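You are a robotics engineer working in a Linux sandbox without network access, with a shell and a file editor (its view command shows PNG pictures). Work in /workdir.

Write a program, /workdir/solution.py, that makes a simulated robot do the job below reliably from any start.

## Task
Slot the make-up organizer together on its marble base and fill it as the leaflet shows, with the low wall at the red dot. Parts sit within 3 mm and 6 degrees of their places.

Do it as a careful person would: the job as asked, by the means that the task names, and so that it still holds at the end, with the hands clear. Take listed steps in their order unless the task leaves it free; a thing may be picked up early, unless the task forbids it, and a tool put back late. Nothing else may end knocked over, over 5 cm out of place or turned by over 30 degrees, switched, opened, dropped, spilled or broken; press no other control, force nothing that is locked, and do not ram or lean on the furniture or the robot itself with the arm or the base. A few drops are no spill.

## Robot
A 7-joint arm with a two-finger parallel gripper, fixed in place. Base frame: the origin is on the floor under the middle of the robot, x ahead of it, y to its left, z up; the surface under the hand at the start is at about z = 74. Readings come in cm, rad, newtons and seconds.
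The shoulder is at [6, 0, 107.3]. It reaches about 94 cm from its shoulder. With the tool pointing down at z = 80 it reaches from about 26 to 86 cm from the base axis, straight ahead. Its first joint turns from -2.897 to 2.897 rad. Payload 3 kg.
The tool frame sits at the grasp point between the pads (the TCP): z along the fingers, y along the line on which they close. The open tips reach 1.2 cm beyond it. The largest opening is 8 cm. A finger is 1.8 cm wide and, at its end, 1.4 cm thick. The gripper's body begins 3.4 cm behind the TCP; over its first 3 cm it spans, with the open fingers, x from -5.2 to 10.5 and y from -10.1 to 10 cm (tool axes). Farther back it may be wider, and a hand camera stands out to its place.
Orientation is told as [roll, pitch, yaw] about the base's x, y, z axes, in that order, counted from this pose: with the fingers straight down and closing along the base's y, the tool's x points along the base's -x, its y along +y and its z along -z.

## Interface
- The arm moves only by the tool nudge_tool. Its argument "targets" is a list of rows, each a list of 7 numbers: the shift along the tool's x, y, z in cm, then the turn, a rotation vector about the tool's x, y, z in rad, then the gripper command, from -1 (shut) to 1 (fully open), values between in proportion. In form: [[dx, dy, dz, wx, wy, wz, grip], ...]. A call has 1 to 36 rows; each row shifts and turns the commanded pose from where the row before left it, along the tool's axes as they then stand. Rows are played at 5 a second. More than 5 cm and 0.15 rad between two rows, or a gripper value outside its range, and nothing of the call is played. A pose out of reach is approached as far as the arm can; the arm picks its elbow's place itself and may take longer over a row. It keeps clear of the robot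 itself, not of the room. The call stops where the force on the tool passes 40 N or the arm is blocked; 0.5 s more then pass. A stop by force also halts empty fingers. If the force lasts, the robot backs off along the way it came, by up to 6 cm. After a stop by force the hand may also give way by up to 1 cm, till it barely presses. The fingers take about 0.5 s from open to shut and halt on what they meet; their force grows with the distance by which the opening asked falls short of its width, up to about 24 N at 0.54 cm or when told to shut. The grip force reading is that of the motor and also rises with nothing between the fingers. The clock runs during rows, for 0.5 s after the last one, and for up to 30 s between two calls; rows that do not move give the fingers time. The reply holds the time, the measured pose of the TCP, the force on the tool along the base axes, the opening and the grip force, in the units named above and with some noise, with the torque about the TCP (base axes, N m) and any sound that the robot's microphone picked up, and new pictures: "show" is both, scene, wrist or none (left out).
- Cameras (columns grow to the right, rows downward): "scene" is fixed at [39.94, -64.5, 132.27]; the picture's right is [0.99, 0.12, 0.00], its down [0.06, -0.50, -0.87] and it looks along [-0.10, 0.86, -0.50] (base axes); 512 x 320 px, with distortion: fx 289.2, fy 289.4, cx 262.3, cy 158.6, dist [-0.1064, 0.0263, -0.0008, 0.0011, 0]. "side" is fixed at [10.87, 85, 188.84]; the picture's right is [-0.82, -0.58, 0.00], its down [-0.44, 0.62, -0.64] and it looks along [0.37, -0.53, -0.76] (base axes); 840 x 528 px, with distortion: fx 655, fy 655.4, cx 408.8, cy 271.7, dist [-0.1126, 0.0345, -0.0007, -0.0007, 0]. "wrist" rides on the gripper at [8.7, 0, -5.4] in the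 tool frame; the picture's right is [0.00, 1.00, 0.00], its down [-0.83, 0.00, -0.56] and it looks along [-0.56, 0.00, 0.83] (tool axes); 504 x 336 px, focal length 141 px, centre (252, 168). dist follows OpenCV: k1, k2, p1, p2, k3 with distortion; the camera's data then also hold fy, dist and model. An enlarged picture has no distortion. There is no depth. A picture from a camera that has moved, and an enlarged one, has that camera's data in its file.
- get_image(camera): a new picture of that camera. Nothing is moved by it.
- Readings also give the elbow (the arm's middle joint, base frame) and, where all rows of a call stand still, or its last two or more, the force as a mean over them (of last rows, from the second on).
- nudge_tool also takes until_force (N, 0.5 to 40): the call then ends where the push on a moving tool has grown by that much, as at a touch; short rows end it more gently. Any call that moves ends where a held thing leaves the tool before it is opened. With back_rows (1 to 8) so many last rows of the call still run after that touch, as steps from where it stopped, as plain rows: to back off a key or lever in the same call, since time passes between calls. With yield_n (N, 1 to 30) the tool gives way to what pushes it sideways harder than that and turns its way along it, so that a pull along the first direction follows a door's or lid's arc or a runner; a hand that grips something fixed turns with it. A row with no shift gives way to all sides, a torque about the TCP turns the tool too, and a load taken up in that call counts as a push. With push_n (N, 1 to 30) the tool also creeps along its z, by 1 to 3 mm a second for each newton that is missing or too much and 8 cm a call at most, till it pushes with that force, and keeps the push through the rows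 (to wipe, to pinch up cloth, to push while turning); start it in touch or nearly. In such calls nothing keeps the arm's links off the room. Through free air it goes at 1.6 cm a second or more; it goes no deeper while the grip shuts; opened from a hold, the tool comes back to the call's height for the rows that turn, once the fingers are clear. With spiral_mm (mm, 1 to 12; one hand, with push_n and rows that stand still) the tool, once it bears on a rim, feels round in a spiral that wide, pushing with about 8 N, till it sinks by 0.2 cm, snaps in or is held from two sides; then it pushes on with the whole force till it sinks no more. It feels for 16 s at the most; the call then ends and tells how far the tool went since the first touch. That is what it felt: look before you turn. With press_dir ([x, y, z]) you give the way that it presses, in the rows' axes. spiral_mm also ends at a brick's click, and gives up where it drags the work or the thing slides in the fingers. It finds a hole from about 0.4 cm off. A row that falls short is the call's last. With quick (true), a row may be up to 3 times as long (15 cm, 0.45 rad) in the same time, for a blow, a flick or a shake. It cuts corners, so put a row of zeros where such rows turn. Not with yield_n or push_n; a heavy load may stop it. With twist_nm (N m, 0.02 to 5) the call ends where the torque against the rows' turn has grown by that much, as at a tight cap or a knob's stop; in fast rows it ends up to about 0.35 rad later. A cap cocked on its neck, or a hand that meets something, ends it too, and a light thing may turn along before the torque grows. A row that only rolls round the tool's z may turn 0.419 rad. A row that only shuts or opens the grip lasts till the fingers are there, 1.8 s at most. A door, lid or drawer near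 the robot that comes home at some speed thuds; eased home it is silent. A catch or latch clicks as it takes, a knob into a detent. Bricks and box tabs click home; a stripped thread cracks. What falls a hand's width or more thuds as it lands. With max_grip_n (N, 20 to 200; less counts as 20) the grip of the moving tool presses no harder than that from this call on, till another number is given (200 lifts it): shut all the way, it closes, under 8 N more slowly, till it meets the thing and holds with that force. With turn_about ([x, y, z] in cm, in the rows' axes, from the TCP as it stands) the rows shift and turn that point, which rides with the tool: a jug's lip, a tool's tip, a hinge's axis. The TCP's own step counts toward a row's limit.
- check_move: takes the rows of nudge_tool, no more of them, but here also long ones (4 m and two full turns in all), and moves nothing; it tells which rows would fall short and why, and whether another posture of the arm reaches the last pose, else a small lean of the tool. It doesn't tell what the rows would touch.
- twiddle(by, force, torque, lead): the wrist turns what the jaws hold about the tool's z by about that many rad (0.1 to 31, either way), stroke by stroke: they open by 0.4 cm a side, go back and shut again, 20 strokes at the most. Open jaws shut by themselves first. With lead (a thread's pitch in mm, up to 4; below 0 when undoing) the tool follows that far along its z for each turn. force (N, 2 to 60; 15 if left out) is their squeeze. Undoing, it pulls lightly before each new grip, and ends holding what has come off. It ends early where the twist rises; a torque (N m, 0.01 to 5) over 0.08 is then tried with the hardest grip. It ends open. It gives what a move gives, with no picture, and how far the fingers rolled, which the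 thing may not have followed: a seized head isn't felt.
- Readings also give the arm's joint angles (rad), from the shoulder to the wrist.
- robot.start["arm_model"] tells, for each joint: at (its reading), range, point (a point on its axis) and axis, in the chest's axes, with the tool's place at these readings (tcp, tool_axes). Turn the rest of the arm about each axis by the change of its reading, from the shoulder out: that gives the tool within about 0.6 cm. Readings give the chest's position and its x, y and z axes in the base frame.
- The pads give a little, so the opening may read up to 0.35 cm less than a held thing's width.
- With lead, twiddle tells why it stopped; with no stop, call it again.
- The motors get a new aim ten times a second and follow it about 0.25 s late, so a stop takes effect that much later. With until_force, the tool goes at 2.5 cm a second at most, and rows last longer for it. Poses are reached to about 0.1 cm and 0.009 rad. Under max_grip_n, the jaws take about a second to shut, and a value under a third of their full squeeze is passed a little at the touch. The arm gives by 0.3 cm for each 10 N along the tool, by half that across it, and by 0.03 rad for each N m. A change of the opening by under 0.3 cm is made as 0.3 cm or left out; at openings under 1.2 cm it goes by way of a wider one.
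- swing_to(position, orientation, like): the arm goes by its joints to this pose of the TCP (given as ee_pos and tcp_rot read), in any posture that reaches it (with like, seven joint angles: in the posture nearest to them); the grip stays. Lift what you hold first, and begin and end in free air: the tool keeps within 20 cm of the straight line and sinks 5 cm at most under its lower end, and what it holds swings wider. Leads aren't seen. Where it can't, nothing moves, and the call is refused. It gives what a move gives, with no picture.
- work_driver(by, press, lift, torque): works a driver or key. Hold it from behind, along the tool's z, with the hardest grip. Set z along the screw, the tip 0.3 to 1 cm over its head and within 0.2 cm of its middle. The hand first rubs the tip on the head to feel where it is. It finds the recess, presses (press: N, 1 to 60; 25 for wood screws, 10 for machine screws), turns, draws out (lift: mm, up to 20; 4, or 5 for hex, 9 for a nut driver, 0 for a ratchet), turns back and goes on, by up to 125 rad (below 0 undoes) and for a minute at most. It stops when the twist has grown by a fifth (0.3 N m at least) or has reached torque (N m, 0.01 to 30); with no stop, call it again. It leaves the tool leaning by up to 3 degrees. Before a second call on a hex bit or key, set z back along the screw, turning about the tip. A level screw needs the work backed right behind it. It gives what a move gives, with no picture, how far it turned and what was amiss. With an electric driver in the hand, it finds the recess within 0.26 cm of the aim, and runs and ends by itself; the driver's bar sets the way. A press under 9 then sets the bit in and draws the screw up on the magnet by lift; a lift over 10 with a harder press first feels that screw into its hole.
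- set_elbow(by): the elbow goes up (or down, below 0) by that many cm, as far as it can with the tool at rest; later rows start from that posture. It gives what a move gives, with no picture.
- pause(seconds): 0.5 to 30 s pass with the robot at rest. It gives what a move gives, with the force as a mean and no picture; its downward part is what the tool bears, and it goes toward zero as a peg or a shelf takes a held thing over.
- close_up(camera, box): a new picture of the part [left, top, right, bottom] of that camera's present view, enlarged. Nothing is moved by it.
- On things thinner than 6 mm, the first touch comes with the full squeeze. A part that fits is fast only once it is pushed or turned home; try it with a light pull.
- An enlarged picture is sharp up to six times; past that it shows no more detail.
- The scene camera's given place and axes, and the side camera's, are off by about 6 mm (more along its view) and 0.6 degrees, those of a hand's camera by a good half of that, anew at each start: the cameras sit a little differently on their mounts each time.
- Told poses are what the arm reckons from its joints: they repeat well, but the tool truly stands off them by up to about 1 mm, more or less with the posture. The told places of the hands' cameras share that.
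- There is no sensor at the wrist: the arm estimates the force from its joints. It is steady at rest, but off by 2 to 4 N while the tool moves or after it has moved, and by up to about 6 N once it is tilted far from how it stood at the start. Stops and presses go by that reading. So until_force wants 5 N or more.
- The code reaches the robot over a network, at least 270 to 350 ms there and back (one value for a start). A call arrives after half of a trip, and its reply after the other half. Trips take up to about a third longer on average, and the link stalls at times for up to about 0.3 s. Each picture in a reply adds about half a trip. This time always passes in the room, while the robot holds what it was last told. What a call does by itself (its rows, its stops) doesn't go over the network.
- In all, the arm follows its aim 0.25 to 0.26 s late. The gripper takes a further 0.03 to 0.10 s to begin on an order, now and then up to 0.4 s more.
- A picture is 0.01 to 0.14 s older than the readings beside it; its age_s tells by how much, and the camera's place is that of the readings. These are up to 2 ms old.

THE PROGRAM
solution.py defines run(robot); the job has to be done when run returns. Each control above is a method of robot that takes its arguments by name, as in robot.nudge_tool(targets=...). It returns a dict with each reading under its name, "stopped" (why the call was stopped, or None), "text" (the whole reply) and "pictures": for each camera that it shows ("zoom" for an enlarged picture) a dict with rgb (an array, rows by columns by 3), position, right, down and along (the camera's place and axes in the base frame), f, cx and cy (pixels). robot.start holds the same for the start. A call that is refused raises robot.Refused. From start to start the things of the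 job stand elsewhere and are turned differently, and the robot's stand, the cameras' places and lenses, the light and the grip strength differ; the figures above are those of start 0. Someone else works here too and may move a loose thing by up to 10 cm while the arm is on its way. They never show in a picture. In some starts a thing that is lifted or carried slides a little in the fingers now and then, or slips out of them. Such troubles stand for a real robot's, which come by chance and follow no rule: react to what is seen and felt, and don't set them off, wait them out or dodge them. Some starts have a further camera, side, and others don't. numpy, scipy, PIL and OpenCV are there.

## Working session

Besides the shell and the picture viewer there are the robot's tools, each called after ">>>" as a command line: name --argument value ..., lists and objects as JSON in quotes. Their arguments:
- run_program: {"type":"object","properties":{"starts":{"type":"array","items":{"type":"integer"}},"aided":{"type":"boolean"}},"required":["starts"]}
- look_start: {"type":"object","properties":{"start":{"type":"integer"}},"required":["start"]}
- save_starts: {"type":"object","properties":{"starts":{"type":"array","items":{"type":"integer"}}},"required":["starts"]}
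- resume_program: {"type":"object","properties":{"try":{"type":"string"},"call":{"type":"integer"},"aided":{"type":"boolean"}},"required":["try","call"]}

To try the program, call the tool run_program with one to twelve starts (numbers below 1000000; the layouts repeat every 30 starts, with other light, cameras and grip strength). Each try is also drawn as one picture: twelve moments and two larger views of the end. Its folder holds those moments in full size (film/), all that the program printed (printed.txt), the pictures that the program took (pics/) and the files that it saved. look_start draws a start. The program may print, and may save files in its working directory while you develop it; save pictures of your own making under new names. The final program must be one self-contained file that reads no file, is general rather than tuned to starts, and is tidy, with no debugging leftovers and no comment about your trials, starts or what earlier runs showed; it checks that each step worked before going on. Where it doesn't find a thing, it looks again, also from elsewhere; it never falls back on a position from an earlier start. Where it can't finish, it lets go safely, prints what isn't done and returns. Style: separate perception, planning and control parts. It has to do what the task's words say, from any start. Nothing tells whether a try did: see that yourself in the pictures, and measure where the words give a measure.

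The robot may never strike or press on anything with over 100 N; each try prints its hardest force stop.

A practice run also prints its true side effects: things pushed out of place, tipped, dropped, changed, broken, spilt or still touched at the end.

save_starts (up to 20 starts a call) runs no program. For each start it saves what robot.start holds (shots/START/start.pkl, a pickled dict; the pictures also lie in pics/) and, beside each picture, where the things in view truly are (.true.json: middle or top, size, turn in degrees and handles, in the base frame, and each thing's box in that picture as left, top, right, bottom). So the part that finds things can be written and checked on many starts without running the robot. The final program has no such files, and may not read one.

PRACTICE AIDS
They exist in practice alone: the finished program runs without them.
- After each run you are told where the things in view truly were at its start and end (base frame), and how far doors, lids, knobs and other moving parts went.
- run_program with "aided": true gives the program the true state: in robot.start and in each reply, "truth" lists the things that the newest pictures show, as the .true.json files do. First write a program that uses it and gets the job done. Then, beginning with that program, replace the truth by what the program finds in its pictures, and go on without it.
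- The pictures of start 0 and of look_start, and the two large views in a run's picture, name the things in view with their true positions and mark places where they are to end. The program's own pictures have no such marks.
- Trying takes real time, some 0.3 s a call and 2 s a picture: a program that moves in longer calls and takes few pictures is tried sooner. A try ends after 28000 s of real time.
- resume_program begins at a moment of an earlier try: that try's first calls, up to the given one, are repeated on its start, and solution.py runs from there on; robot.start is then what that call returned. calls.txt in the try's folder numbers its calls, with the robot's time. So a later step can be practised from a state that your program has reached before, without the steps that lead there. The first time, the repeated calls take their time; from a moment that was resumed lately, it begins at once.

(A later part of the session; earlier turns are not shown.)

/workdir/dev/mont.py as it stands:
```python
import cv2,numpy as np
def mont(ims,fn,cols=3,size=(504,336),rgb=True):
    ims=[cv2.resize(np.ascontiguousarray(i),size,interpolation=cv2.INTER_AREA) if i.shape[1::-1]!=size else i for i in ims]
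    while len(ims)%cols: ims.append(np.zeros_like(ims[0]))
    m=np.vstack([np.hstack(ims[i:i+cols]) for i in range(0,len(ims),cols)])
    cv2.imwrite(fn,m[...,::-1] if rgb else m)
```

>>> run_program --starts '[30,32,35,40]'

```text
start 30: the program ran to its end; ended at 1371 s after 800 calls; force stops 0; side effects: organ brush teal is still touched; picture: runs/014_start30/film.png
truly, at the start (base frame, cm): low white wall middle [68.9, 47.0, 77.0], turned -90.0 degrees; medium white wall middle [73.1, 47.0, 77.7], turned -90.0 degrees; tall white wall middle [77.3, 47.0, 78.4], turned -90.0 degrees; sloped pink wall middle [64.7, 47.0, 78.2], turned -90.0 degrees; sloped pink wall middle [60.5, 47.0, 78.2], turned -90.0 degrees; sloped pink wall middle [56.3, 47.0, 78.2], turned -90.0 degrees; sloped pink wall middle [52.1, 47.0, 78.2], turned -90.0 degrees; dark brush holder middle [30.7, 3.0, 77.7], turned 90.0 degrees; dark brush holder middle [52.0, -1.5, 78.5], turned -32.0 degrees; square foundation bottle middle [87.8, -22.6, 79.6], turned -171.0 degrees; pale lipstick holder middle [75.9, 32.7, 77.5], turned 101.0 degrees; pale lipstick holder middle [70.0, -17.3, 77.5], turned 106.0 degrees; pale lipstick holder middle [91.5, -6.9, 76.7], turned 68.0 degrees; square red lipstick middle [50.0, 20.4, 78.5], turned 156.0 degrees; square orange lipstick middle [43.1, 15.3, 77.7], turned -59.0 degrees; square purple lipstick middle [75.1, 10.7, 78.5], turned -143.0 degrees
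truly, at the end (base frame, cm): low white wall middle [58.3, 21.0, 77.7], turned 90.0 degrees; medium white wall middle [63.8, 21.1, 78.4], turned -90.0 degrees; tall white wall middle [69.3, 21.0, 79.1], turned -90.0 degrees; sloped pink wall middle [63.8, 29.3, 79.7], turned 0.0 degrees; sloped pink wall middle [63.8, 23.8, 79.7], turned 0.0 degrees; sloped pink wall middle [63.8, 18.3, 79.7], turned 0.0 degrees; sloped pink wall middle [63.8, 12.8, 79.7], turned 0.0 degrees; dark brush holder middle [66.6, 26.6, 80.3], turned -90.0 degrees; dark brush holder middle [66.5, 15.6, 80.3], turned 180.0 degrees; square foundation bottle middle [66.5, 21.1, 82.2], turned -90.0 degrees; pale lipstick holder middle [61.0, 15.5, 79.3], turned 90.0 degrees; pale lipstick holder middle [61.1, 26.5, 79.3], turned 90.0 degrees; pale lipstick holder middle [61.1, 21.0, 79.3], turned -90.0 degrees; square red lipstick middle [61.2, 26.6, 82.7], turned -90.0 degrees; square orange lipstick middle [61.0, 21.0, 82.7], turned -180.0 degrees; square purple lipstick middle [60.9, 15.4, 82.7], turned 90.0 degrees
1365 the teal brush doesn't go in
1365 there is no place to leave the teal brush
1365 there is no place to leave the teal brush
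1365 there is no place to leave the teal brush
1365 there is no place to leave the teal brush
1365 there is no place to leave the teal brush
1365 there is no place to leave the teal brush
1365 there is no place to leave the teal brush
Stopped: there is no place to leave the teal brush.
Not done: teal brush, yellow brush

start 32: the program ran to its end; ended at 1307 s after 778 calls; force stops 0; side effects: organ brush yellow is still touched; picture: runs/014_start32/film.png
truly, at the start (base frame, cm): low white wall middle [73.9, 42.0, 77.0], turned -90.0 degrees; medium white wall middle [78.1, 42.0, 77.7], turned -90.0 degrees; tall white wall middle [82.3, 42.0, 78.4], turned -90.0 degrees; sloped pink wall middle [69.7, 42.0, 78.2], turned -90.0 degrees; sloped pink wall middle [65.5, 42.0, 78.2], turned -90.0 degrees; sloped pink wall middle [61.3, 42.0, 78.2], turned -90.0 degrees; sloped pink wall middle [57.1, 42.0, 78.2], turned -90.0 degrees; dark brush holder middle [84.3, -29.3, 77.7], turned 0.0 degrees; dark brush holder middle [81.6, -0.2, 78.5], turned -152.0 degrees; square foundation bottle middle [80.9, 15.2, 80.4], turned -92.0 degrees; pale lipstick holder middle [43.7, 28.3, 76.7], turned -84.0 degrees; pale lipstick holder middle [56.6, -28.2, 76.7], turned -124.0 degrees; pale lipstick holder middle [72.4, -18.7, 77.5], turned 73.0 degrees; square red lipstick middle [56.1, -20.9, 78.5], turned 131.0 degrees; square orange lipstick middle [74.5, -26.1, 77.7], turned 175.0 degrees; square purple lipstick middle [48.9, -7.4, 75.0], turned 107.0 degrees
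truly, at the end (base frame, cm): low white wall middle [63.2, 16.0, 77.7], turned -90.0 degrees; medium white wall middle [68.7, 16.0, 78.4], turned -90.0 degrees; tall white wall middle [74.2, 16.0, 79.1], turned -90.0 degrees; sloped pink wall middle [68.6, 24.3, 79.7], turned 0.0 degrees; sloped pink wall middle [68.6, 18.8, 79.7], turned 0.0 degrees; sloped pink wall middle [68.7, 13.2, 79.7], turned 0.0 degrees; sloped pink wall middle [68.7, 7.7, 79.7], turned 0.0 degrees; dark brush holder middle [71.4, 10.5, 80.3], turned 0.0 degrees; dark brush holder middle [71.4, 21.6, 80.3], turned -90.0 degrees; square foundation bottle middle [71.4, 15.9, 82.2], turned -90.0 degrees; pale lipstick holder middle [66.0, 21.5, 79.3], turned 90.0 degrees; pale lipstick holder middle [66.0, 10.4, 79.3], turned 179.0 degrees; pale lipstick holder middle [65.9, 15.9, 79.3], turned -90.0 degrees; square red lipstick middle [66.0, 21.5, 82.7], turned 1.0 degrees; square orange lipstick middle [65.9, 15.9, 82.7], turned -90.0 degrees; square purple lipstick middle [66.0, 10.3, 82.7], turned -1.0 degrees
1303 the yellow brush doesn't go in
1303 there is no place to leave the yellow brush
1303 there is no place to leave the yellow brush
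1303 there is no place to leave the yellow brush
1303 there is no place to leave the yellow brush
1303 there is no place to leave the yellow brush
1303 there is no place to leave the yellow brush
1303 there is no place to leave the yellow brush
Stopped: there is no place to leave the yellow brush.
Not done: yellow brush

start 35: the program ran to its end; ended at 314 s after 186 calls; force stops 0; side effects: organ wall middle is still touched; picture: runs/014_start35/film.png
truly, at the start (base frame, cm): low white wall middle [68.9, 47.0, 77.0], turned -90.0 degrees; medium white wall middle [73.1, 47.0, 77.7], turned -90.0 degrees; tall white wall middle [77.3, 47.0, 78.4], turned -90.0 degrees; sloped pink wall middle [64.7, 47.0, 78.2], turned -90.0 degrees; sloped pink wall middle [60.5, 47.0, 78.2], turned -90.0 degrees; sloped pink wall middle [56.3, 47.0, 78.2], turned -90.0 degrees; sloped pink wall middle [52.1, 47.0, 78.2], turned -90.0 degrees; dark brush holder middle [39.7, 1.9, 77.7], turned -126.0 degrees; dark brush holder middle [75.8, -21.2, 78.1], turned 128.0 degrees; square foundation bottle middle [50.7, -27.6, 76.4], turned 11.0 degrees; pale lipstick holder middle [63.0, -5.9, 77.5], turned -102.0 degrees; pale lipstick holder middle [59.0, -24.5, 76.7], turned 47.0 degrees; pale lipstick holder middle [88.0, -7.0, 76.7], turned 31.0 degrees; square red lipstick middle [72.3, -10.1, 78.5], turned 139.0 degrees; square orange lipstick middle [75.5, 7.6, 78.5], turned -50.0 degrees; square purple lipstick middle [49.8, 22.7, 78.5], turned -113.0 degrees
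truly, at the end (base frame, cm): low white wall middle [68.9, 47.0, 77.0], turned -90.0 degrees; medium white wall middle [63.6, 22.3, 86.2], turned -90.0 degrees; tall white wall middle [69.2, 21.1, 79.1], turned -90.0 degrees; sloped pink wall middle [64.7, 47.0, 78.2], turned -90.0 degrees; sloped pink wall middle [60.5, 47.0, 78.2], turned -90.0 degrees; sloped pink wall middle [56.3, 47.0, 78.2], turned -90.0 degrees; sloped pink wall middle [52.1, 47.0, 78.2], turned -90.0 degrees; dark brush holder middle [39.7, 1.9, 77.7], turned -126.0 degrees; dark brush holder middle [75.8, -21.2, 78.1], turned 128.0 degrees; square foundation bottle middle [50.7, -27.6, 76.4], turned 11.0 degrees; pale lipstick holder middle [63.0, -5.9, 77.5], turned -102.0 degrees; pale lipstick holder middle [59.0, -24.5, 76.7], turned 47.0 degrees; pale lipstick holder middle [88.0, -7.0, 76.7], turned 31.0 degrees; square red lipstick middle [72.3, -10.1, 78.5], turned 139.0 degrees; square orange lipstick middle [75.5, 7.6, 78.5], turned -50.0 degrees; square purple lipstick middle [49.8, 22.7, 78.5], turned -113.0 degrees
306 the medium wall has shifted too far in the fingers
306 there is no place to leave the medium wall
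306 there is no place to leave the medium wall
306 there is no place to leave the medium wall
306 there is no place to leave the medium wall
306 there is no place to leave the medium wall
306 there is no place to leave the medium wall
306 there is no place to leave the medium wall
Stopped: there is no place to leave the medium wall.
Not done: medium wall, low wall, pink wall, pink wall, pink wall, pink wall, dark holder, dark holder, bottle, pale holder, pale holder, pale holder, red lipstick, orange lipstick, purple lipstick, teal brush, yellow brush

start 40: the program ran to its end; ended at 2919 s after 1377 calls; force stops 0; side effects: none; picture: runs/014_start40/film.png
truly, at the start (base frame, cm): low white wall middle [73.9, 32.0, 77.0], turned -90.0 degrees; medium white wall middle [78.1, 32.0, 77.7], turned -90.0 degrees; tall white wall middle [82.3, 32.0, 78.4], turned -90.0 degrees; sloped pink wall middle [69.7, 32.0, 78.2], turned -90.0 degrees; sloped pink wall middle [65.5, 32.0, 78.2], turned -90.0 degrees; sloped pink wall middle [61.3, 32.0, 78.2], turned -90.0 degrees; sloped pink wall middle [57.1, 32.0, 78.2], turned -90.0 degrees; dark brush holder middle [46.7, -13.8, 77.7], turned 110.0 degrees; dark brush holder middle [81.5, -34.5, 78.3], turned 8.0 degrees; square foundation bottle middle [41.5, -1.8, 79.6], turned 115.0 degrees; pale lipstick holder middle [90.6, -27.2, 76.7], turned 5.0 degrees; pale lipstick holder middle [67.6, -28.7, 77.5], turned -127.0 degrees; pale lipstick holder middle [80.4, -10.3, 77.5], turned -81.0 degrees; square red lipstick middle [54.9, -2.9, 78.5], turned -4.0 degrees; square orange lipstick middle [57.6, -32.8, 78.5], turned -139.0 degrees; square purple lipstick middle [72.5, -17.9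, 78.5], turned 117.0 degrees
truly, at the end (base frame, cm): low white wall middle [63.1, 6.0, 77.7], turned -90.0 degrees; medium white wall middle [68.7, 6.0, 78.4], turned -90.0 degrees; tall white wall middle [74.2, 5.9, 79.1], turned -90.0 degrees; sloped pink wall middle [68.7, 14.2, 79.7], turned 0.0 degrees; sloped pink wall middle [68.6, 8.8, 79.7], turned 0.0 degrees; sloped pink wall middle [68.6, 3.2, 79.7], turned -1.0 degrees; sloped pink wall middle [68.6, -2.2, 79.7], turned 0.0 degrees; dark brush holder middle [71.5, 11.5, 80.3], turned -90.0 degrees; dark brush holder middle [71.4, 0.5, 80.3], turned 0.0 degrees; square foundation bottle middle [71.4, 5.8, 82.2], turned 180.0 degrees; pale lipstick holder middle [65.8, 6.0, 79.3], turned 0.0 degrees; pale lipstick holder middle [65.8, 11.5, 79.3], turned 180.0 degrees; pale lipstick holder middle [65.9, 0.6, 79.3], turned 0.0 degrees; square red lipstick middle [65.9, 11.5, 82.7], turned 90.0 degrees; square orange lipstick middle [65.8, 6.1, 82.7], turned -90.0 degrees; square purple lipstick middle [65.9, 0.5, 82.7], turned -90.0 degrees
686 the dark holder has shifted too far in the fingers
1795 there is no way to bring the tall wall to its place
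1936 there is no way to bring the tall wall to its place
2098 there is no way to bring the tall wall to its place
2292 there is no way to bring the tall wall to its place
2464 there is no way to bring the tall wall to its place
2617 there is no way to bring the tall wall to its place
2764 there is no way to bring the tall wall to its place
2909 there is no way to bring the tall wall to its place
Stopped: there is no way to bring the tall wall to its place.
Not done: tall wall, medium wall, low wall, pink wall, pink wall, pink wall, pink wall, dark holder, bottle, pale holder, pale holder, pale holder, teal brush, yellow brush
```

```bash
cd /workdir; for s in 30 32; do echo "#### $s"; grep -n "==\|TROUBLE\|no route\|refused\|lost" runs/014_start$s/log.txt | cut -c1-190 | tail -32; done; echo; awk '/teal brush to seat/{f=1} f' runs/014_start30/log.txt | cut -c1-170 | head -60
```

```text
#### 30
19: 141 == tall wall to seat rough from [77.267 47.076 78.303] to [69.142 21.06  78.962] pad [-8.339  0.     2.597] tilts 11 8 cost 2.4 0.0
30: 188 == medium wall to seat  from [73.064 47.07  77.605] to [63.644 21.046 78.251] pad [-8.339  0.     1.897] tilts 8 8 cost 0.2 0.3
41: 233 == low wall to seat  from [68.882 47.06  76.896] to [58.145 21.032 77.539] pad [-4.2  0.   1.7] tilts 0 0 cost 0.8 1.1
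56: 279 == pink wall to seat  from [52.09  47.016 78.13 ] to [63.664 12.793 79.536] pad [2.2  0.   1.06] tilts 0 0 cost 0.2 0.0
68: 322 == pink wall to seat  from [56.282 47.027 78.084] to [63.649 18.293 79.546] pad [2.2  0.   1.06] tilts 0 0 cost 0.2 0.0
80: 364 == pink wall to seat  from [60.482 47.03  78.075] to [63.633 23.793 79.556] pad [2.2  0.   1.06] tilts 0 0 cost 0.2 0.0
92: 410 == pink wall to seat  from [64.68  47.05  78.092] to [63.618 29.293 79.565] pad [2.2  0.   1.06] tilts 0 0 cost 0.0 0.0
104: 463 == dark holder to seat  from [30.622  3.069 77.637] to [66.374 26.55  80.166] pad [0.15 0.   3.56] tilts 30 30 cost 1.5 0.7
116: 511 == dark holder to seat  from [51.991 -1.367 78.399] to [66.405 15.55  80.147] pad [0.039 0.    3.197] tilts 8 8 cost 0.0 0.5
127: 554 == bottle to seat  from [ 87.863 -22.475  79.495] to [66.386 21.047 82.057] pad [-1.578  0.     2.59 ] tilts 15 15 cost 2.0 0.2
139: 594 == pale holder to seat  from [ 70.008 -17.193  77.325] to [60.876 26.536 79.155] pad [-0.039  0.     2.297] tilts 8 8 cost 0.0 1.1
154: 645 == pale holder to seat  from [75.818 32.795 77.436] to [60.907 15.536 79.135] pad [0.039 0.    2.297] tilts 8 8 cost 0.2 1.0
166: 689 == yellow brush aside  from [77.182 -5.892 82.566] to [ 39.161 -31.675  74.702] pad [0.838 0.    3.183] tilts 52 35 cost 1.8 1.7
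176: 730 == pale holder aside rough from [91.468 -6.76  76.556] to [ 54.271 -10.565  77.341] pad [-1.65  0.    2.66] tilts 30 30 cost 7.3 1.0
186: 769 == pale holder to seat  from [ 54.325 -10.543  77.361] to [60.892 21.036 79.145] pad [0.  0.  2.7] tilts 1 0 cost 0.0 2.3
198: 803 == red lipstick to seat  from [49.922 20.519 78.512] to [60.939 26.511 82.555] pad [0.  0.  2.9] tilts 1 0 cost 0.0 0.0
212: 851 == orange lipstick to seat  from [43.06  15.386 77.681] to [61.111 21.102 82.545] pad [0.  0.  2.9] tilts 0 0 cost 0.2 0.1
225: 888 == purple lipstick to seat  from [75.042 10.759 78.45 ] to [60.905 15.593 82.535] pad [0.  0.  2.9] tilts 1 0 cost 0.0 0.0
238: 928 == teal brush to seat  from [ 77.202 -11.896  82.632] to [66.512 26.54  86.866] pad [ 0.212  0.    -0.788] tilts 45 45 cost 1.3 1.3
278:1073 TROUBLE the teal brush doesn't go in
279:1073 TROUBLE there is no place to leave the teal brush
280:1074 TROUBLE there is no place to leave the teal brush
281:1074 TROUBLE there is no place to leave the teal brush
282:1074 TROUBLE there is no place to leave the teal brush
283:1075 TROUBLE there is no place to leave the teal brush
284:1075 TROUBLE there is no place to leave the teal brush
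285:1075 TROUBLE there is no place to leave the teal brush
#### 32
18: 123 == tall wall to seat rough from [82.211 42.019 78.32 ] to [74.074 16.011 79.052] pad [-8.378  0.     2.59 ] tilts 19 15 cost 4.0 0.2
29: 167 == medium wall to seat  from [78.008 42.008 77.625] to [68.575 16.001 78.344] pad [-8.378  0.     1.89 ] tilts 15 15 cost 0.8 0.5
40: 210 == low wall to seat  from [73.812 41.996 76.928] to [63.077 15.99  77.635] pad [-0.039  0.     1.697] tilts 8 8 cost 1.3 1.3
51: 249 == pink wall to seat  from [57.003 41.973 78.177] to [68.589  7.75  79.641] pad [2.2  0.   1.06] tilts 0 0 cost 0.2 0.0
62: 288 == pink wall to seat  from [61.192 41.975 78.154] to [68.579 13.25  79.643] pad [2.239 0.    1.057] tilts 8 7 cost 0.5 0.0
74: 336 == pink wall to seat  from [65.389 41.984 78.161] to [68.568 18.75  79.645] pad [2.161 0.    1.057] tilts 8 8 cost 0.2 0.3
86: 376 == pink wall to seat  from [69.605 41.992 78.14 ] to [68.557 24.25  79.646] pad [2.2  0.   1.06] tilts 0 0 cost 0.0 0.0
98: 415 == dark holder to seat  from [81.497 -0.19  78.425] to [71.312 21.505 80.25 ] pad [0.039 0.    3.197] tilts 7 8 cost 0.0 0.4
110: 461 == dark holder to seat  from [ 84.243 -29.308  77.617] to [71.333 10.505 80.246] pad [-1.65  0.    3.16] tilts 30 30 cost 2.1 0.7
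122: 503 == bottle to seat  from [80.802 15.198 80.316] to [71.319 16.005 82.148] pad [0.  0.  2.6] tilts 0 0 cost 0.1 0.0
135: 550 == pale holder to seat  from [43.549 28.343 76.61 ] to [65.813 21.495 79.241] pad [0.039 0.    2.297] tilts 7 8 cost 0.0 1.0
146: 580 == pale holder to seat  from [ 56.557 -28.191  76.677] to [65.835 10.495 79.238] pad [0.039 0.    2.297] tilts 7 8 cost 0.0 1.1
157: 618 == pale holder to seat  from [ 72.304 -18.663  77.428] to [65.824 15.995 79.239] pad [0.  0.  2.7] tilts 0 0 cost 0.0 2.3
168: 657 == red lipstick to seat  from [ 55.97  -20.876  78.493] to [66.017 21.469 82.641] pad [0.  0.  2.9] tilts 0 0 cost 0.0 0.0
181: 702 == orange lipstick to seat  from [ 74.383 -26.048  77.685] to [65.779 15.958 82.639] pad [0.  0.  2.9] tilts 1 0 cost 0.0 0.1
194: 747 == purple lipstick to seat  from [48.737 -7.405 74.914] to [65.856 10.509 82.638] pad [-0.86  0.    2.75] tilts 30 60 cost 2.4 3.1
197: 757   refused [ 0.14  -0.068 -0.199  2.719  1.758  0.122  1.051] [-0.096  0.546  0.004  1.908  1.154  1.228 -2.408]
209: 800 == teal brush to seat  from [ 82.101 -16.956  82.68 ] to [71.4   21.539 86.95 ] pad [ 0.212  0.    -0.788] tilts 45 45 cost 1.4 1.4
212: 813   refused [-0.456  0.67   0.15   1.377  0.801  0.953  1.501] [ 0.6    0.763 -0.137  1.144 -0.585  1.643 -1.008]
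224: 847 == yellow brush to seat  from [ 82.11  -10.978  82.647] to [71.418 10.555 86.946] pad [ 0.212  0.    -0.788] tilts 45 45 cost 1.4 1.3
263: 976 TROUBLE the yellow brush doesn't go in
264: 976 TROUBLE there is no place to leave the yellow brush
265: 976 TROUBLE there is no place to leave the yellow brush
266: 976 TROUBLE there is no place to leave the yellow brush
267: 977 TROUBLE there is no place to leave the yellow brush
268: 977 TROUBLE there is no place to leave the yellow brush
269: 977 TROUBLE there is no place to leave the yellow brush
270: 977 TROUBLE there is no place to leave the yellow brush

 928 == teal brush to seat  from [ 77.202 -11.896  82.632] to [66.512 26.54  86.866] pad [ 0.212  0.    -0.788] tilts 45 45 cost 1.3 1.3
 933   pre c0.87 e0.87 [ 0.082 -0.04   0.18   0.004  0.003  0.   ]
 936   grip 1.1 36.7 [ 0.6  4.2 -1.2]
 945   held firm 0.85 0.63 10.4 [0.067 0.009 0.076 0.005] slid 0.92 0.90 19.0 [ 0.094 -0.016  0.19   0.002]
 946   assembly 0.60 [ 0.028 -0.072  0.077 -0.002  0.001  0.   ]
 946   host c0.96 e0.85 [ 0.024 -0.022  0.057 -0.002  0.001 -0.001]
 953     down [-0.016 -0.066  4.146] [0.6 3.6 0.5]
 960     down [ 0.065 -0.076  0.616] [-1.   2.7  7.7]
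 961   short 0.62 drop 0.0
 966   held firm 0.93 0.86 18.4 [ 0.005 -0.019  0.019 -0.001] slid 0.93 0.89 19.2 [-0.328 -0.022  0.278  0.002]
 968   assembly 0.60 [ 0.048 -0.079  0.059 -0.002  0.001  0.   ]
 968   host c0.84 e0.76 [ 0.093 -0.017  0.044 -0.002  0.002  0.003]
 973     down [ 0.032 -0.026  4.14 ] [0.7 3.9 0.5]
 980     down [0.063 0.006 0.601] [-1.   1.3  6.7]
 982   short 0.60 drop 0.0
 987   held firm 0.93 0.89 18.9 [-0.007 -0.018 -0.004  0.002] slid 0.93 0.89 19.5 [-0.326 -0.014  0.236  0.005]
 989   assembly 0.60 [ 0.058 -0.099  0.066 -0.003  0.001 -0.   ]
 989   host c0.85 e0.70 [ 0.117  0.028  0.048 -0.003  0.001 -0.003]
 996     down [ 0.132 -0.01   4.365] [-1.   3.4  4. ]
1003 stopped stopped in row 17: the force on the tool changed by as much as was asked; the commanded pose now lies on the row's line, as far along as the tool got [0.1 2.
1005     down [ 0.172 -0.03   0.634] [-0.6  1.9 -0.4]
1005   short 0.35 drop 0.0
1012   held firm 0.95 0.89 17.8 [-0.003  0.003 -0.004  0.002] slid 0.94 0.91 19.1 [-0.44   0.016  0.329  0.006]
1013   assembly 0.60 [ 0.033 -0.121  0.026 -0.005  0.001  0.   ]
1014   host c0.95 e0.66 [ 0.087 -0.014 -0.006 -0.006  0.002 -0.   ]
1019     down [-0.109  0.009  4.119] [ 0.5  2.5 -0.8]
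1026     down [-0.038  0.04   0.659] [-0.6  2.7  7.7]
1028   short 0.66 drop 0.0
1033   held firm 0.93 0.88 18.2 [-0.018 -0.011 -0.019 -0.   ] slid 0.94 0.88 18.6 [-0.332 -0.003  0.214  0.002]
1034   assembly 0.60 [ 0.051 -0.092  0.065 -0.003  0.002  0.   ]
1035   host c0.90 e0.63 [ 0.104 -0.009  0.04  -0.003  0.002  0.001]
1040     down [0.017 0.108 4.154] [0.8 3.  0.5]
1047     down [0.096 0.158 0.634] [-1.2  2.5  6.9]
1049   short 0.63 drop 0.0
1054   held firm 0.96 0.90 18.1 [0.014 0.007 0.012 0.001] slid 0.95 0.90 18.9 [-0.296  0.02   0.258  0.004]
1056   assembly 0.61 [ 0.039 -0.117  0.06  -0.005  0.002  0.001]
1056   host c0.91 e0.61 [ 0.098 -0.009  0.027 -0.005  0.002  0.   ]
1063     down [ 0.025 -0.032  4.147] [0.6 4.9 1.1]
1069     down [ 0.094 -0.031  0.638] [-0.2  3.   8.4]
1071   short 0.64 drop 0.0
1073 TROUBLE the teal brush doesn't go in
1073 TROUBLE there is no place to leave the teal brush
1074 TROUBLE there is no place to leave the teal brush
1074 TROUBLE there is no place to leave the teal brush
1074 TROUBLE there is no place to leave the teal brush
1075 TROUBLE there is no place to leave the teal brush
1075 TROUBLE there is no place to leave the teal brush
1075 TROUBLE there is no place to leave the teal brush
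```

```bash
cd /workdir; awk '/teal brush to seat/{f=1} f' runs/014_start32/log.txt | cut -c1-150 | head -34; echo ------; tail -n +18 runs/014_start35/log.txt | cut -c1-190 | head -32; echo -----;  awk '/dark holder to seat/{f=1} f' runs/014_start40/log.txt | grep -v "down \[" | cut -c1-170 | head -50
```

```text
 800 == teal brush to seat  from [ 82.101 -16.956  82.68 ] to [71.4   21.539 86.95 ] pad [ 0.212  0.    -0.788] tilts 45 45 cost 1.4 1.4
 805   pre c0.93 e0.82 [ 0.038 -0.084  0.158 -0.005  0.004  0.   ]
 809   grip 1.12 22.6 [-0.9 -1.2 -1.3]
 813   refused [-0.456  0.67   0.15   1.377  0.801  0.953  1.501] [ 0.6    0.763 -0.137  1.144 -0.585  1.643 -1.008]
 821   held firm 0.80 0.50 5.0 [0.022 0.015 0.022 0.008] slid 0.89 0.86 16.0 [-0.48   0.046  0.628  0.005]
 823   held firm 0.90 0.85 16.0 [-0.002  0.011  0.001 -0.   ] slid 0.92 0.88 16.5 [-0.241  0.021  0.179  0.002]
 824   assembly 0.57 [-0.002 -0.052  0.047 -0.001 -0.002  0.002]
 825   host c0.84 e0.87 [-0.091 -0.02   0.049 -0.001 -0.002  0.004]
 828     down [ 0.019 -0.021  4.132] [-1.5 -0.5  1. ]
 831     down [-0.001  0.019  0.272] [-1.4  0.   0.8]
 833     down [-0.001  0.009  0.082] [-1.4  0.   1. ]
 835     down [-0.001 -0.001 -0.038] [-1.2 -0.3  2.1]
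 838     down [ 0.019  0.029 -0.048] [-2.3 -0.8  7.4]
 840   short -0.05 drop 0.0
 844   done c0.96 e0.73 [0.075 0.021 0.053 0.008 0.005 0.001]
 847 == yellow brush to seat  from [ 82.11  -10.978  82.647] to [71.418 10.555 86.946] pad [ 0.212  0.    -0.788] tilts 45 45 cost 1.4 1.3
 853   pre c0.77 e0.85 [-0.006 -0.115  0.24  -0.004  0.006  0.   ]
 858   grip 1.12 22.8 [-0.7 -1.1 -1.4]
 865   held firm 0.98 0.79 21.0 [ 0.094 -0.03   0.109  0.002] slid 0.99 0.88 25.0 [ 0.056 -0.046  0.206  0.01 ]
 867   assembly 0.55 [-0.024 -0.004  0.065  0.002  0.001  0.004]
 867   host c0.91 e0.88 [-0.044 -0.027  0.048  0.002  0.001 -0.002]
 871     down [-0.006 -0.01   4.125] [-1.5 -1.9 -0.7]
 875     down [0.064 0.    0.535] [-3.4 -1.8  5.6]
 876   short 0.53 drop 0.0
 880   held firm 0.98 0.85 24.0 [ 0.013 -0.001  0.024 -0.002] slid 0.99 0.86 26.1 [-0.247  0.     0.218  0.002]
 882   assembly 0.56 [-0.056  0.016  0.066  0.003  0.002  0.005]
 882   host c0.82 e0.71 [-0.049 -0.063  0.044  0.003  0.002  0.003]
 887     down [0.038 0.014 4.12 ] [-0.8 -2.  -0.4]
 893     down [0.088 0.024 0.53 ] [-3.  -2.5  6.2]
 895   short 0.53 drop 0.0
 901   held firm 1.00 0.85 24.0 [-0.005  0.014 -0.01  -0.   ] slid 1.00 0.87 25.8 [-0.15   0.014  0.091  0.001]
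 902   assembly 0.56 [0.    0.029 0.075 0.003 0.001 0.005]
 903   host c0.81 e0.74 [ 0.045 -0.082  0.06   0.003  0.001  0.004]
 910     down [0.139 0.017 4.289] [-1.3 -1.6  4.4]
------
 132 == tall wall to seat rough from [77.077 46.832 78.174] to [68.978 20.869 78.897] pad [-8.339  0.     2.597] tilts 11 7 cost 2.5 0.0
 141   pre c0.89 e0.74 [ 0.124 -0.005 -0.005  0.    -0.003 -0.003]
 145   grip 0.53 30.1 [-7.7 -2.   5.2]
 155   held firm 0.98 0.54 12.5 [ 0.004  0.044  0.024 -0.004] slid 0.90 0.55 13.8 [ 0.614  0.059 -0.038  0.017]
 157   assembly 0.83 [ 0.08   0.05  -0.06   0.001  0.     0.001]
 163     down [0.032 0.044 0.383] [-2.   0.7 -0.6]
 166     down [0.022 0.014 0.073] [-1.1  2.3 -1.2]
 169     down [0.032 0.034 0.036] [-1.   2.   0.2]
 172     down [0.058 0.034 0.036] [-3.5  1.9  7.4]
 173   short 0.04 drop 0.0
 177   done c0.97 e0.78 [ 0.061 -0.007  0.026 -0.001 -0.007 -0.004]
 178 == medium wall to seat  from [72.885 46.836 77.509] to [63.479 20.888 78.189] pad [-6.839  0.     1.897] tilts 7 7 cost 0.3 0.4
 182   pre c1.00 e0.76 [ 0.038 -0.013  0.003  0.    -0.001  0.   ]
 186   grip 0.46 29.7 [-0.1  2.3  3.5]
 195   held firm 1.00 0.60 15.4 [0.006 0.047 0.013 0.003] slid 0.93 0.64 18.0 [ 0.65   0.064 -0.187  0.002]
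 198   held firm 0.92 0.59 14.7 [ 0.004  0.009  0.008 -0.001] slid 0.92 0.61 16.1 [ 0.358  0.015 -0.106 -0.002]
 199   assembly 0.74 [ 0.026  0.12  -0.062 -0.    -0.002  0.004]
 206     down [ 0.009 -0.003  0.561] [-0.5 -0.8  3.7]
 208     down [ 0.032 -0.018  0.352] [-1.4  1.6  9.3]
 209   short 0.35 drop 0.0
 213   held firm 0.92 0.62 16.1 [-0.017  0.    -0.031 -0.002] slid 0.86 0.63 16.8 [ 0.789  0.007 -0.161 -0.022]
 215   assembly 0.71 [ 0.021  0.13  -0.102  0.001 -0.002  0.002]
 222     down [ 0.005 -0.087  0.403] [1.6 1.  2.7]
 225     down [ 0.    -0.077  0.403] [ 0.3 -0.7  7.7]
 226   short 0.40 drop 0.0
 231   held firm 0.92 0.67 19.4 [-0.015  0.006 -0.041 -0.002] slid 0.93 0.65 19.0 [ 0.484  0.014 -0.034  0.008]
 232   assembly 0.72 [ 0.007  0.125 -0.077  0.001 -0.002  0.001]
 238     down [0.112 0.055 0.458] [-1.7  2.7  3.8]
 241     down [0.142 0.062 0.423] [-4.   2.7  8.8]
 242   short 0.42 drop 0.0
 246   held firm 0.92 0.61 15.4 [-0.008  0.002 -0.034 -0.001] slid 0.87 0.70 16.7 [ 0.382 -0.002 -0.663 -0.121]
 248   held firm 0.88 0.70 17.1 [0.007 0.003 0.011 0.001] slid 0.84 0.72 18.0 [ 0.506  0.008 -0.085 -0.021]
-----
 437 == dark holder to seat  from [ 46.607 -13.739  77.717] to [71.318 11.492 80.232] pad [0.039 0.    3.197] tilts 7 8 cost 0.0 0.4
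 441   pre c0.87 e0.89 [ 0.044 -0.106 -0.079 -0.001  0.008 -0.006]
 445   grip 4.77 32.9 [-2.7  2.9 -2. ]
 448   swing None [-0.226  0.002  0.228 -0.001 -0.001  0.001  0.001]
 454   held firm 0.94 0.68 19.4 [-0.036  0.019  0.007  0.002] slid 0.94 0.68 19.2 [-0.051  0.024  0.016  0.004]
 455   assembly 0.57 [ 0.106 -0.01  -0.002 -0.001 -0.004  0.001]
 473   short -0.05 drop 0.0
 477   done c0.90 e0.84 [ 0.138  0.001 -0.006 -0.024  0.004  0.014]
 478 == dark holder aside  from [ 81.405 -34.395  78.241] to [ 39.996 -36.802  76.25 ] pad [ 0.238  0.    -2.583] tilts 56 37 cost 2.3 1.4
 484   pre c0.89 e0.32 [-0.032  0.043 -0.082 -0.003 -0.002  0.002]
 488   grip 4.78 33.1 [0.4 2.  0.1]
 499   held firm 0.99 0.52 9.4 [ 0.036 -0.034 -0.005  0.001] slid 0.99 0.96 20.5 [-0.158 -0.084  0.067 -0.004]
 508   short 0.09 drop 0.0
 511   done c0.95 e0.99 [-0.035 -0.051  0.073  0.001  0.     0.007]
 514 == dark holder to seat  from [ 39.961 -36.853  76.323] to [71.331  0.492 80.213] pad [0.26 0.   3.05] tilts 30 60 cost 1.6 3.8
 521   pre c0.90 e0.81 [ 0.049 -0.035 -0.059  0.002  0.     0.   ]
 524   grip 4.78 33.2 [ 2.3  2.  -0.2]
 527   refused [ 0.075 -0.014 -0.737  2.588  2.285 -0.066 -2.218] [-0.442  0.571  0.205  1.864  0.946  1.275  0.752]
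 528   refused [ 0.075 -0.014 -0.737  2.588  2.285 -0.066 -2.218] [-0.184  0.278 -0.266  2.226  1.616  0.604 -0.733]
 528   refused [ 0.075 -0.014 -0.737  2.588  2.285 -0.066 -2.218] [-0.054  0.132 -0.502  2.407  1.95   0.269 -1.475]
 539   held firm 0.96 0.47 6.1 [-0.041 -0.004 -0.065  0.005] slid 0.95 0.59 13.9 [-0.074 -0.012 -0.886 -0.214]
 541   held firm 0.95 0.58 13.4 [-0.002 -0.002  0.01   0.002] slid 0.96 0.58 13.7 [-0.006 -0.007  0.012  0.002]
 543   assembly 0.68 [ 0.035  0.09   0.046  0.001 -0.003 -0.001]
 543 TROUBLE the dark holder has shifted too far in the fingers
 555   held firm 0.95 0.38 4.5 [ 0.033  0.004  0.063 -0.002] slid 0.98 0.68 10.9 [0.09  0.025 0.831 0.228]
 557   held firm 0.98 0.68 10.9 [-0.001  0.003 -0.    -0.   ] slid 0.97 0.59 9.2 [-0.033  0.002 -0.669 -0.194]
 566   short 0.10 drop 0.0
 570   done c0.81 e0.71 [ 0.116 -0.115  0.099 -0.001 -0.003  0.011]
 571 == dark holder to seat  from [ 40.112 -36.917  76.349] to [71.331  0.492 80.213] pad [-0.183  0.     3.538] tilts 52 38 cost 1.7 1.6
 576   pre c0.87 e0.79 [-0.062  0.106  0.009 -0.002 -0.005 -0.002]
 579   grip 4.78 33.0 [-1.9  0.7 -1.9]
 590   held firm 0.87 0.94 18.9 [ 0.094  0.002 -0.024 -0.   ] slid 0.87 0.96 19.3 [ 0.118 -0.    -0.06  -0.012]
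 592   assembly 0.63 [-0.043 -0.006  0.001 -0.002  0.001  0.001]
 614   short 0.02 drop 0.0
 618   done c0.89 e0.60 [ 0.047 -0.062 -0.021  0.002  0.004 -0.002]
 618 == bottle to seat  from [41.43  -1.819 79.455] to [71.321  5.988 82.123] pad [0.  0.  2.6] tilts 1 0 cost 1.1 0.0
 622   pre c0.88 e0.70 [ 0.056  0.042 -0.032  0.013 -0.001 -0.011]
 625   grip 4.76 32.7 [0.5 2.5 0.2]
 633   held firm 0.56 0.61 17.1 [-0.017  0.015  0.006 -0.001] slid 0.58 0.69 22.1 [-0.196 -0.021  0.137  0.019]
 635   assembly 0.62 [ 0.029 -0.088  0.091  0.002 -0.004 -0.002]
 662   short -0.28 drop 0.0
 666   done c0.64 e0.61 [-0.013 -0.005 -0.187 -0.001  0.    -0.011]
 666 == pale holder to seat  from [ 67.489 -28.626  77.454] to [65.82  11.487 79.221] pad [-0.039  0.     2.297] tilts 7 8 cost 0.0 0.9
 671   pre c0.77 e0.90 [ 0.062 -0.17   0.018 -0.004 -0.009  0.011]
 675   grip 4.75 32.8 [ 1.2  0.7 -0.6]
 684   held firm 0.90 0.67 16.4 [-0.    -0.013  0.038  0.006] slid 0.90 0.68 17.2 [-0.01  -0.014  0.047  0.009]
 686   assembly 0.60 [-0.108 -0.027  0.08   0.     0.    -0.005]
 695   short -0.03 drop 0.6
 699   done c0.91 e0.75 [ 0.105  0.032 -0.102 -0.016  0.003  0.007]
 699 == pale holder to seat  from [ 80.253 -10.246  77.502] to [65.833  0.487 79.202] pad [-0.039  0.     2.297] tilts 8 8 cost 0.0 1.1
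```

```bash
cd /workdir; awk '/pale holder to seat  from . 80.2/{f=1} f' runs/014_start40/log.txt | grep -v "down \[" | cut -c1-170 | sed -n 7,90p; ls runs/014_start35/v*; cat dev/mv.py
```

```text
 733   done c0.90 e0.75 [ 0.11   0.097 -0.065 -0.025  0.005 -0.003]
 736   blockers ['yellow brush', 'teal brush']
 743 == yellow brush aside  from [ 82.095 -20.939  82.645] to [ 40.176 -42.622  74.711] pad [-0.838  0.     3.183] tilts 52 35 cost 2.0 1.8
 750   pre c0.99 e0.62 [-0.003  0.046 -0.081 -0.001 -0.001  0.   ]
 754   grip 1.21 33.5 [1.6 1.3 0.4]
 763   held firm 0.96 0.59 14.6 [-0.012 -0.003 -0.011 -0.001] slid 1.00 0.75 22.7 [-0.263 -0.005 -0.012 -0.022]
 770   short 0.20 drop 0.0
 773   done c0.99 e0.34 [ 0.068  0.039 -0.001 -0.003 -0.    -0.014]
 780   review yellow brush c0.92 e0.63 [ 0.104 -0.026  0.077  0.008  0.     0.029]
 780   review orange lipstick c0.66 e0.76 [ 0.028 -0.017  0.08  -0.003 -0.005  0.003]
 782   blockers ['teal brush']
 786 == teal brush aside  from [ 82.054 -26.953  82.718] to [ 42.176 -18.622  74.873] pad [-0.812  0.     3.212] tilts 45 42 cost 1.2 2.7
 791   pre c0.92 e0.68 [-0.032 -0.026 -0.118 -0.001 -0.003 -0.   ]
 795   grip 1.2 33.0 [ 1.8  1.1 -0.7]
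 804   held firm 0.96 0.70 19.2 [ 0.006 -0.015  0.021 -0.001] slid 1.00 0.80 24.2 [-0.145 -0.023  0.127 -0.038]
 810   short 0.25 drop 0.0
 814   done c0.99 e0.86 [-0.002 -0.059 -0.022 -0.001 -0.002 -0.001]
 814 == pale holder to seat  from [ 90.466 -27.147  76.614] to [65.827  5.987 79.211] pad [-1.65  0.    2.66] tilts 31 30 cost 3.3 3.7
 820   pre c0.91 e0.78 [ 0.051 -0.088 -0.051 -0.006 -0.001  0.   ]
 823   grip 4.76 33.1 [ 1.6  0.4 -1.4]
 827   refused [-0.461  1.058  0.206  0.951  0.129  0.67  -0.602] [-0.374 -0.125  0.568  2.869  0.249 -0.142 -0.048]
 831   refused [-0.375 -0.127  0.567  2.869  0.236 -0.138 -0.038] [ 0.306  0.373 -0.168  2.406  0.129 -0.153  0.032]
 833   swing None [-0.013  0.001  0.044 -0.008  0.173 -0.004 -0.154]
 837   held firm 0.95 0.50 10.0 [ 0.038  0.    -0.028 -0.003] slid 0.90 0.72 15.2 [ 0.223 -0.022 -0.322  0.01 ]
 839   held firm 0.89 0.74 16.0 [-0.007 -0.005  0.006 -0.   ] slid 0.89 0.73 15.9 [-0.012 -0.006  0.01  -0.   ]
 840   assembly 0.58 [-0.027 -0.005  0.036  0.001  0.002  0.001]
 855   short -0.01 drop 1.9
 858   done c0.84 e0.75 [-0.029  0.053 -0.061 -0.011  0.006  0.005]
 859 == red lipstick to seat  from [54.759 -2.827 78.56 ] to [65.842 11.504 82.621] pad [0.  0.  2.9] tilts 0 0 cost 0.0 0.0
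 863   pre c0.97 e0.91 [ 0.139 -0.113 -0.263  0.003 -0.008 -0.019]
 868   grip 1.96 32.5 [-0.1  1.  -2.4]
 876   held firm 0.66 0.48 4.1 [-0.033  0.005 -0.005  0.002] slid 0.83 0.89 15.2 [-0.219  0.004  1.082  0.046]
 878   held firm 0.80 0.89 15.0 [-0.006  0.002 -0.004 -0.002] slid 0.80 0.89 14.8 [ 0.004  0.002 -0.014 -0.005]
 879   assembly 0.58 [-0.056  0.009  0.04   0.001 -0.    -0.002]
 879   host c0.81 e0.80 [-0.033 -0.034  0.058  0.002  0.    -0.006]
 903   short -0.29 drop 0.0
 907   done c1.00 e0.85 [-0.11  -0.006 -0.031 -0.001 -0.002  0.003]
 908 == orange lipstick to seat  from [ 57.5   -32.734  78.508] to [65.775  6.03  82.611] pad [0.  0.  2.9] tilts 0 0 cost 0.0 0.2
 912   pre c0.90 e0.89 [ 0.065 -0.113 -0.071 -0.007  0.003  0.001]
 917   grip 1.96 33.0 [-1.6 -0.5  1. ]
 925   held firm 0.81 0.87 14.3 [ 0.023  0.016  0.088 -0.005] slid 0.81 0.85 12.3 [-0.021  0.019  0.128 -0.002]
 926   assembly 0.57 [ 0.083 -0.048  0.047 -0.001  0.002 -0.011]
 926   host c0.80 e0.83 [ 0.069 -0.034  0.043 -0.001  0.001 -0.   ]
 945   short -0.04 drop 0.0
 949   done c1.00 e0.91 [-0.082 -0.026 -0.117 -0.012 -0.004 -0.004]
 949 == purple lipstick to seat  from [ 72.409 -17.844  78.477] to [65.914  0.556 82.602] pad [0.  0.  2.9] tilts 0 0 cost 0.0 0.0
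 953   pre c0.97 e0.90 [ 0.026 -0.126 -0.082  0.001 -0.    -0.017]
 956   grip 1.96 32.8 [-0.7  0.8 -0.1]
 964   held firm 0.80 0.81 12.9 [-0.046  0.036 -0.049 -0.002] slid 0.80 0.83 13.2 [-0.119  0.046 -0.023  0.002]
 966   assembly 0.59 [ 0.075 -0.027  0.061 -0.     0.001 -0.001]
 966   host c0.75 e0.85 [-0.025 -0.031  0.064 -0.    -0.     0.001]
 989   short -0.07 drop 0.0
 993   done c0.83 e0.89 [ 0.034 -0.049 -0.063  0.003 -0.002  0.   ]
 994 == teal brush to seat  from [ 42.174 -18.682  74.851] to [71.541 11.49  86.932] pad [0.86 0.   3.15] tilts 26 60 cost 0.5 2.3
 999   pre c1.00 e0.77 [ 0.053 -0.079  0.091 -0.002 -0.003 -0.   ]
1002   grip 1.21 33.0 [-1.3  1.4 -2.2]
1011   held firm 0.00 0.43 1.1 [ 0.022  0.003  0.035 -0.006] slid 0.00 0.67 4.5 [1.137 0.012 1.229 0.247]
1013   held firm 0.00 0.71 5.2 [-0.009  0.    -0.     0.001] slid 0.00 0.80 5.7 [0.575 0.001 0.453 0.121]
1014   held firm 0.00 0.76 5.2 [-0.001  0.001  0.006  0.   ] slid 0.00 0.76 5.3 [0.056 0.002 0.053 0.012]
1016   assembly 0.50 [ 0.002 -0.046  0.046 -0.002 -0.004  0.001]
1016   host c1.00 e0.95 [-0.017 -0.087  0.047 -0.002 -0.004 -0.004]
1030   short -0.69 drop 0.0
1034   done c0.13 e0.31 [-0.024  0.094  0.029  0.004  0.012  0.   ]
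1042   review pink wall c0.78 e0.59 [ 0.023 -0.047 -0.088  0.016 -0.    -0.012]
1042   review low wall c0.82 e0.53 [-0.1    0.048 -0.14  -0.021  0.007  0.   ]
1042   review medium wall c0.25 e0.47 [-0.039 -0.044  0.042 -0.005 -0.009 -0.004]
1042   lost medium wall [68.628  6.026 78.288]
1042   review dark holder c0.90 e0.60 [-0.092  0.014 -0.023  0.012 -0.016 -0.011]
1042   review pale holder c0.49 e0.63 [-0.174  0.     0.069  0.021  0.008 -0.009]
1042   review pale holder c0.57 e0.62 [-0.194 -0.005  0.13  -0.001  0.006 -0.004]
1042   review bottle c0.69 e0.61 [-0.046 -0.042 -0.128  0.002  0.013  0.009]
1042   review orange lipstick c0.92 e0.73 [-0.073  0.064  0.052  0.002  0.008 -0.003]
1042   review teal brush c0.04 e0.09 [-0.058  0.023  0.054  0.01   0.013 -0.   ]
1042   lost teal brush [71.475 11.509 87.008]
1042   review purple lipstick c1.00 e0.77 [-0.098 -0.029 -0.055 -0.025 -0.015  0.027]
1042   review red lipstick c0.96 e0.80 [ 0.07   0.046 -0.126 -0.016 -0.007  0.   ]
1043   review dark holder c0.76 e0.56 [-0.081  0.058  0.039 -0.011 -0.004 -0.002]
1043   review pale holder c0.44 e0.66 [-0.023 -0.017  0.047 -0.011 -0.004 -0.019]
1049   review pink wall c0.94 e0.60 [-0.018  0.007 -0.064 -0.002  0.001 -0.003]
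1049   review pink wall c0.96 e0.65 [ 0.049  0.056  0.056 -0.001  0.    -0.005]
1049   review low wall c0.74 e0.52 [-0.039  0.035  0.143  0.027  0.018  0.002]
1049   review dark holder c0.84 e0.67 [ 0.037 -0.056  0.028 -0.021 -0.02  -0.013]
1049   review pale holder c0.50 e0.62 [-0.005  0.007  0.012 -0.001  0.009  0.002]
1050   review pale holder c0.55 e0.58 [ 0.08   0.008 -0.057  0.013  0.    -0.003]
runs/014_start35/v000_pre.jpg
runs/014_start35/v001_hover.jpg
runs/014_start35/v002_hover.jpg
runs/014_start35/v003_done.jpg
runs/014_start35/v004_pre.jpg
runs/014_start35/v005_hover.jpg
runs/014_start35/v006_hover.jpg
runs/014_start35/v007_hover.jpg
runs/014_start35/v008_hover.jpg
runs/014_start35/v009_hover.jpg
runs/014_start35/v010_hover.jpg
runs/014_start35/v011_hover.jpg
runs/014_start35/v012_hover.jpg
runs/014_start35/v013_hover.jpg
runs/014_start35/v014_hover.jpg
runs/014_start35/v015_hover.jpg
runs/014_start35/v016_hover.jpg
import sys,glob,cv2
sys.path.insert(0,'/workdir/dev')
from mont import mont
d=sorted(glob.glob(f'/workdir/runs/{sys.argv[1]}*'))[-1]; F=sorted(glob.glob(d+'/v*.jpg'))
sel=[]
for a in sys.argv[2:]:
    if '-' in a: i,j=map(int,a.split('-')); sel+=F[i:j+1]
    elif a.isdigit(): sel.append(F[int(a)])
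    else: sel+=[f for f in F if a in f.split('/')[-1]]
sel=sel[:16]; n=len(sel)
mont([cv2.imread(f) for f in sel],'/workdir/pics/a.png',cols=2 if n<5 else 3 if n<10 else 4,size=(504,336) if n<10 else (378,252),rgb=False)
```

```bash
cd /workdir; python3 dev/mv.py 014_start35 5 6 7 15; cp pics/a.png pics/b.png; ls runs/014_start40/v* | tail -n +60 | head -40 | xargs -n1 basename | tr '\n' ' '
```

```text
v059_pre.jpg v060_done.jpg v061_pre.jpg v062_hover.jpg v063_hover.jpg v064_done.jpg v065_pre.jpg v066_hover.jpg v067_hover.jpg v068_done.jpg v069_pre.jpg v070_hover.jpg v071_hover.jpg v072_done.jpg v073_pre.jpg v074_hover.jpg v075_hover.jpg v076_done.jpg v077_pre.jpg v078_hover.jpg v079_hover.jpg v080_done.jpg v081_doubt.jpg v082_doubt.jpg v083_doubt.jpg v084_search.jpg v085_search.jpg v086_search.jpg v087_search.jpg v088_search.jpg v089_search.jpg v090_search.jpg v091_search.jpg v092_search.jpg v093_search.jpg v094_search.jpg v095_search.jpg v096_search.jpg v097_search.jpg v098_search.jpg 
```

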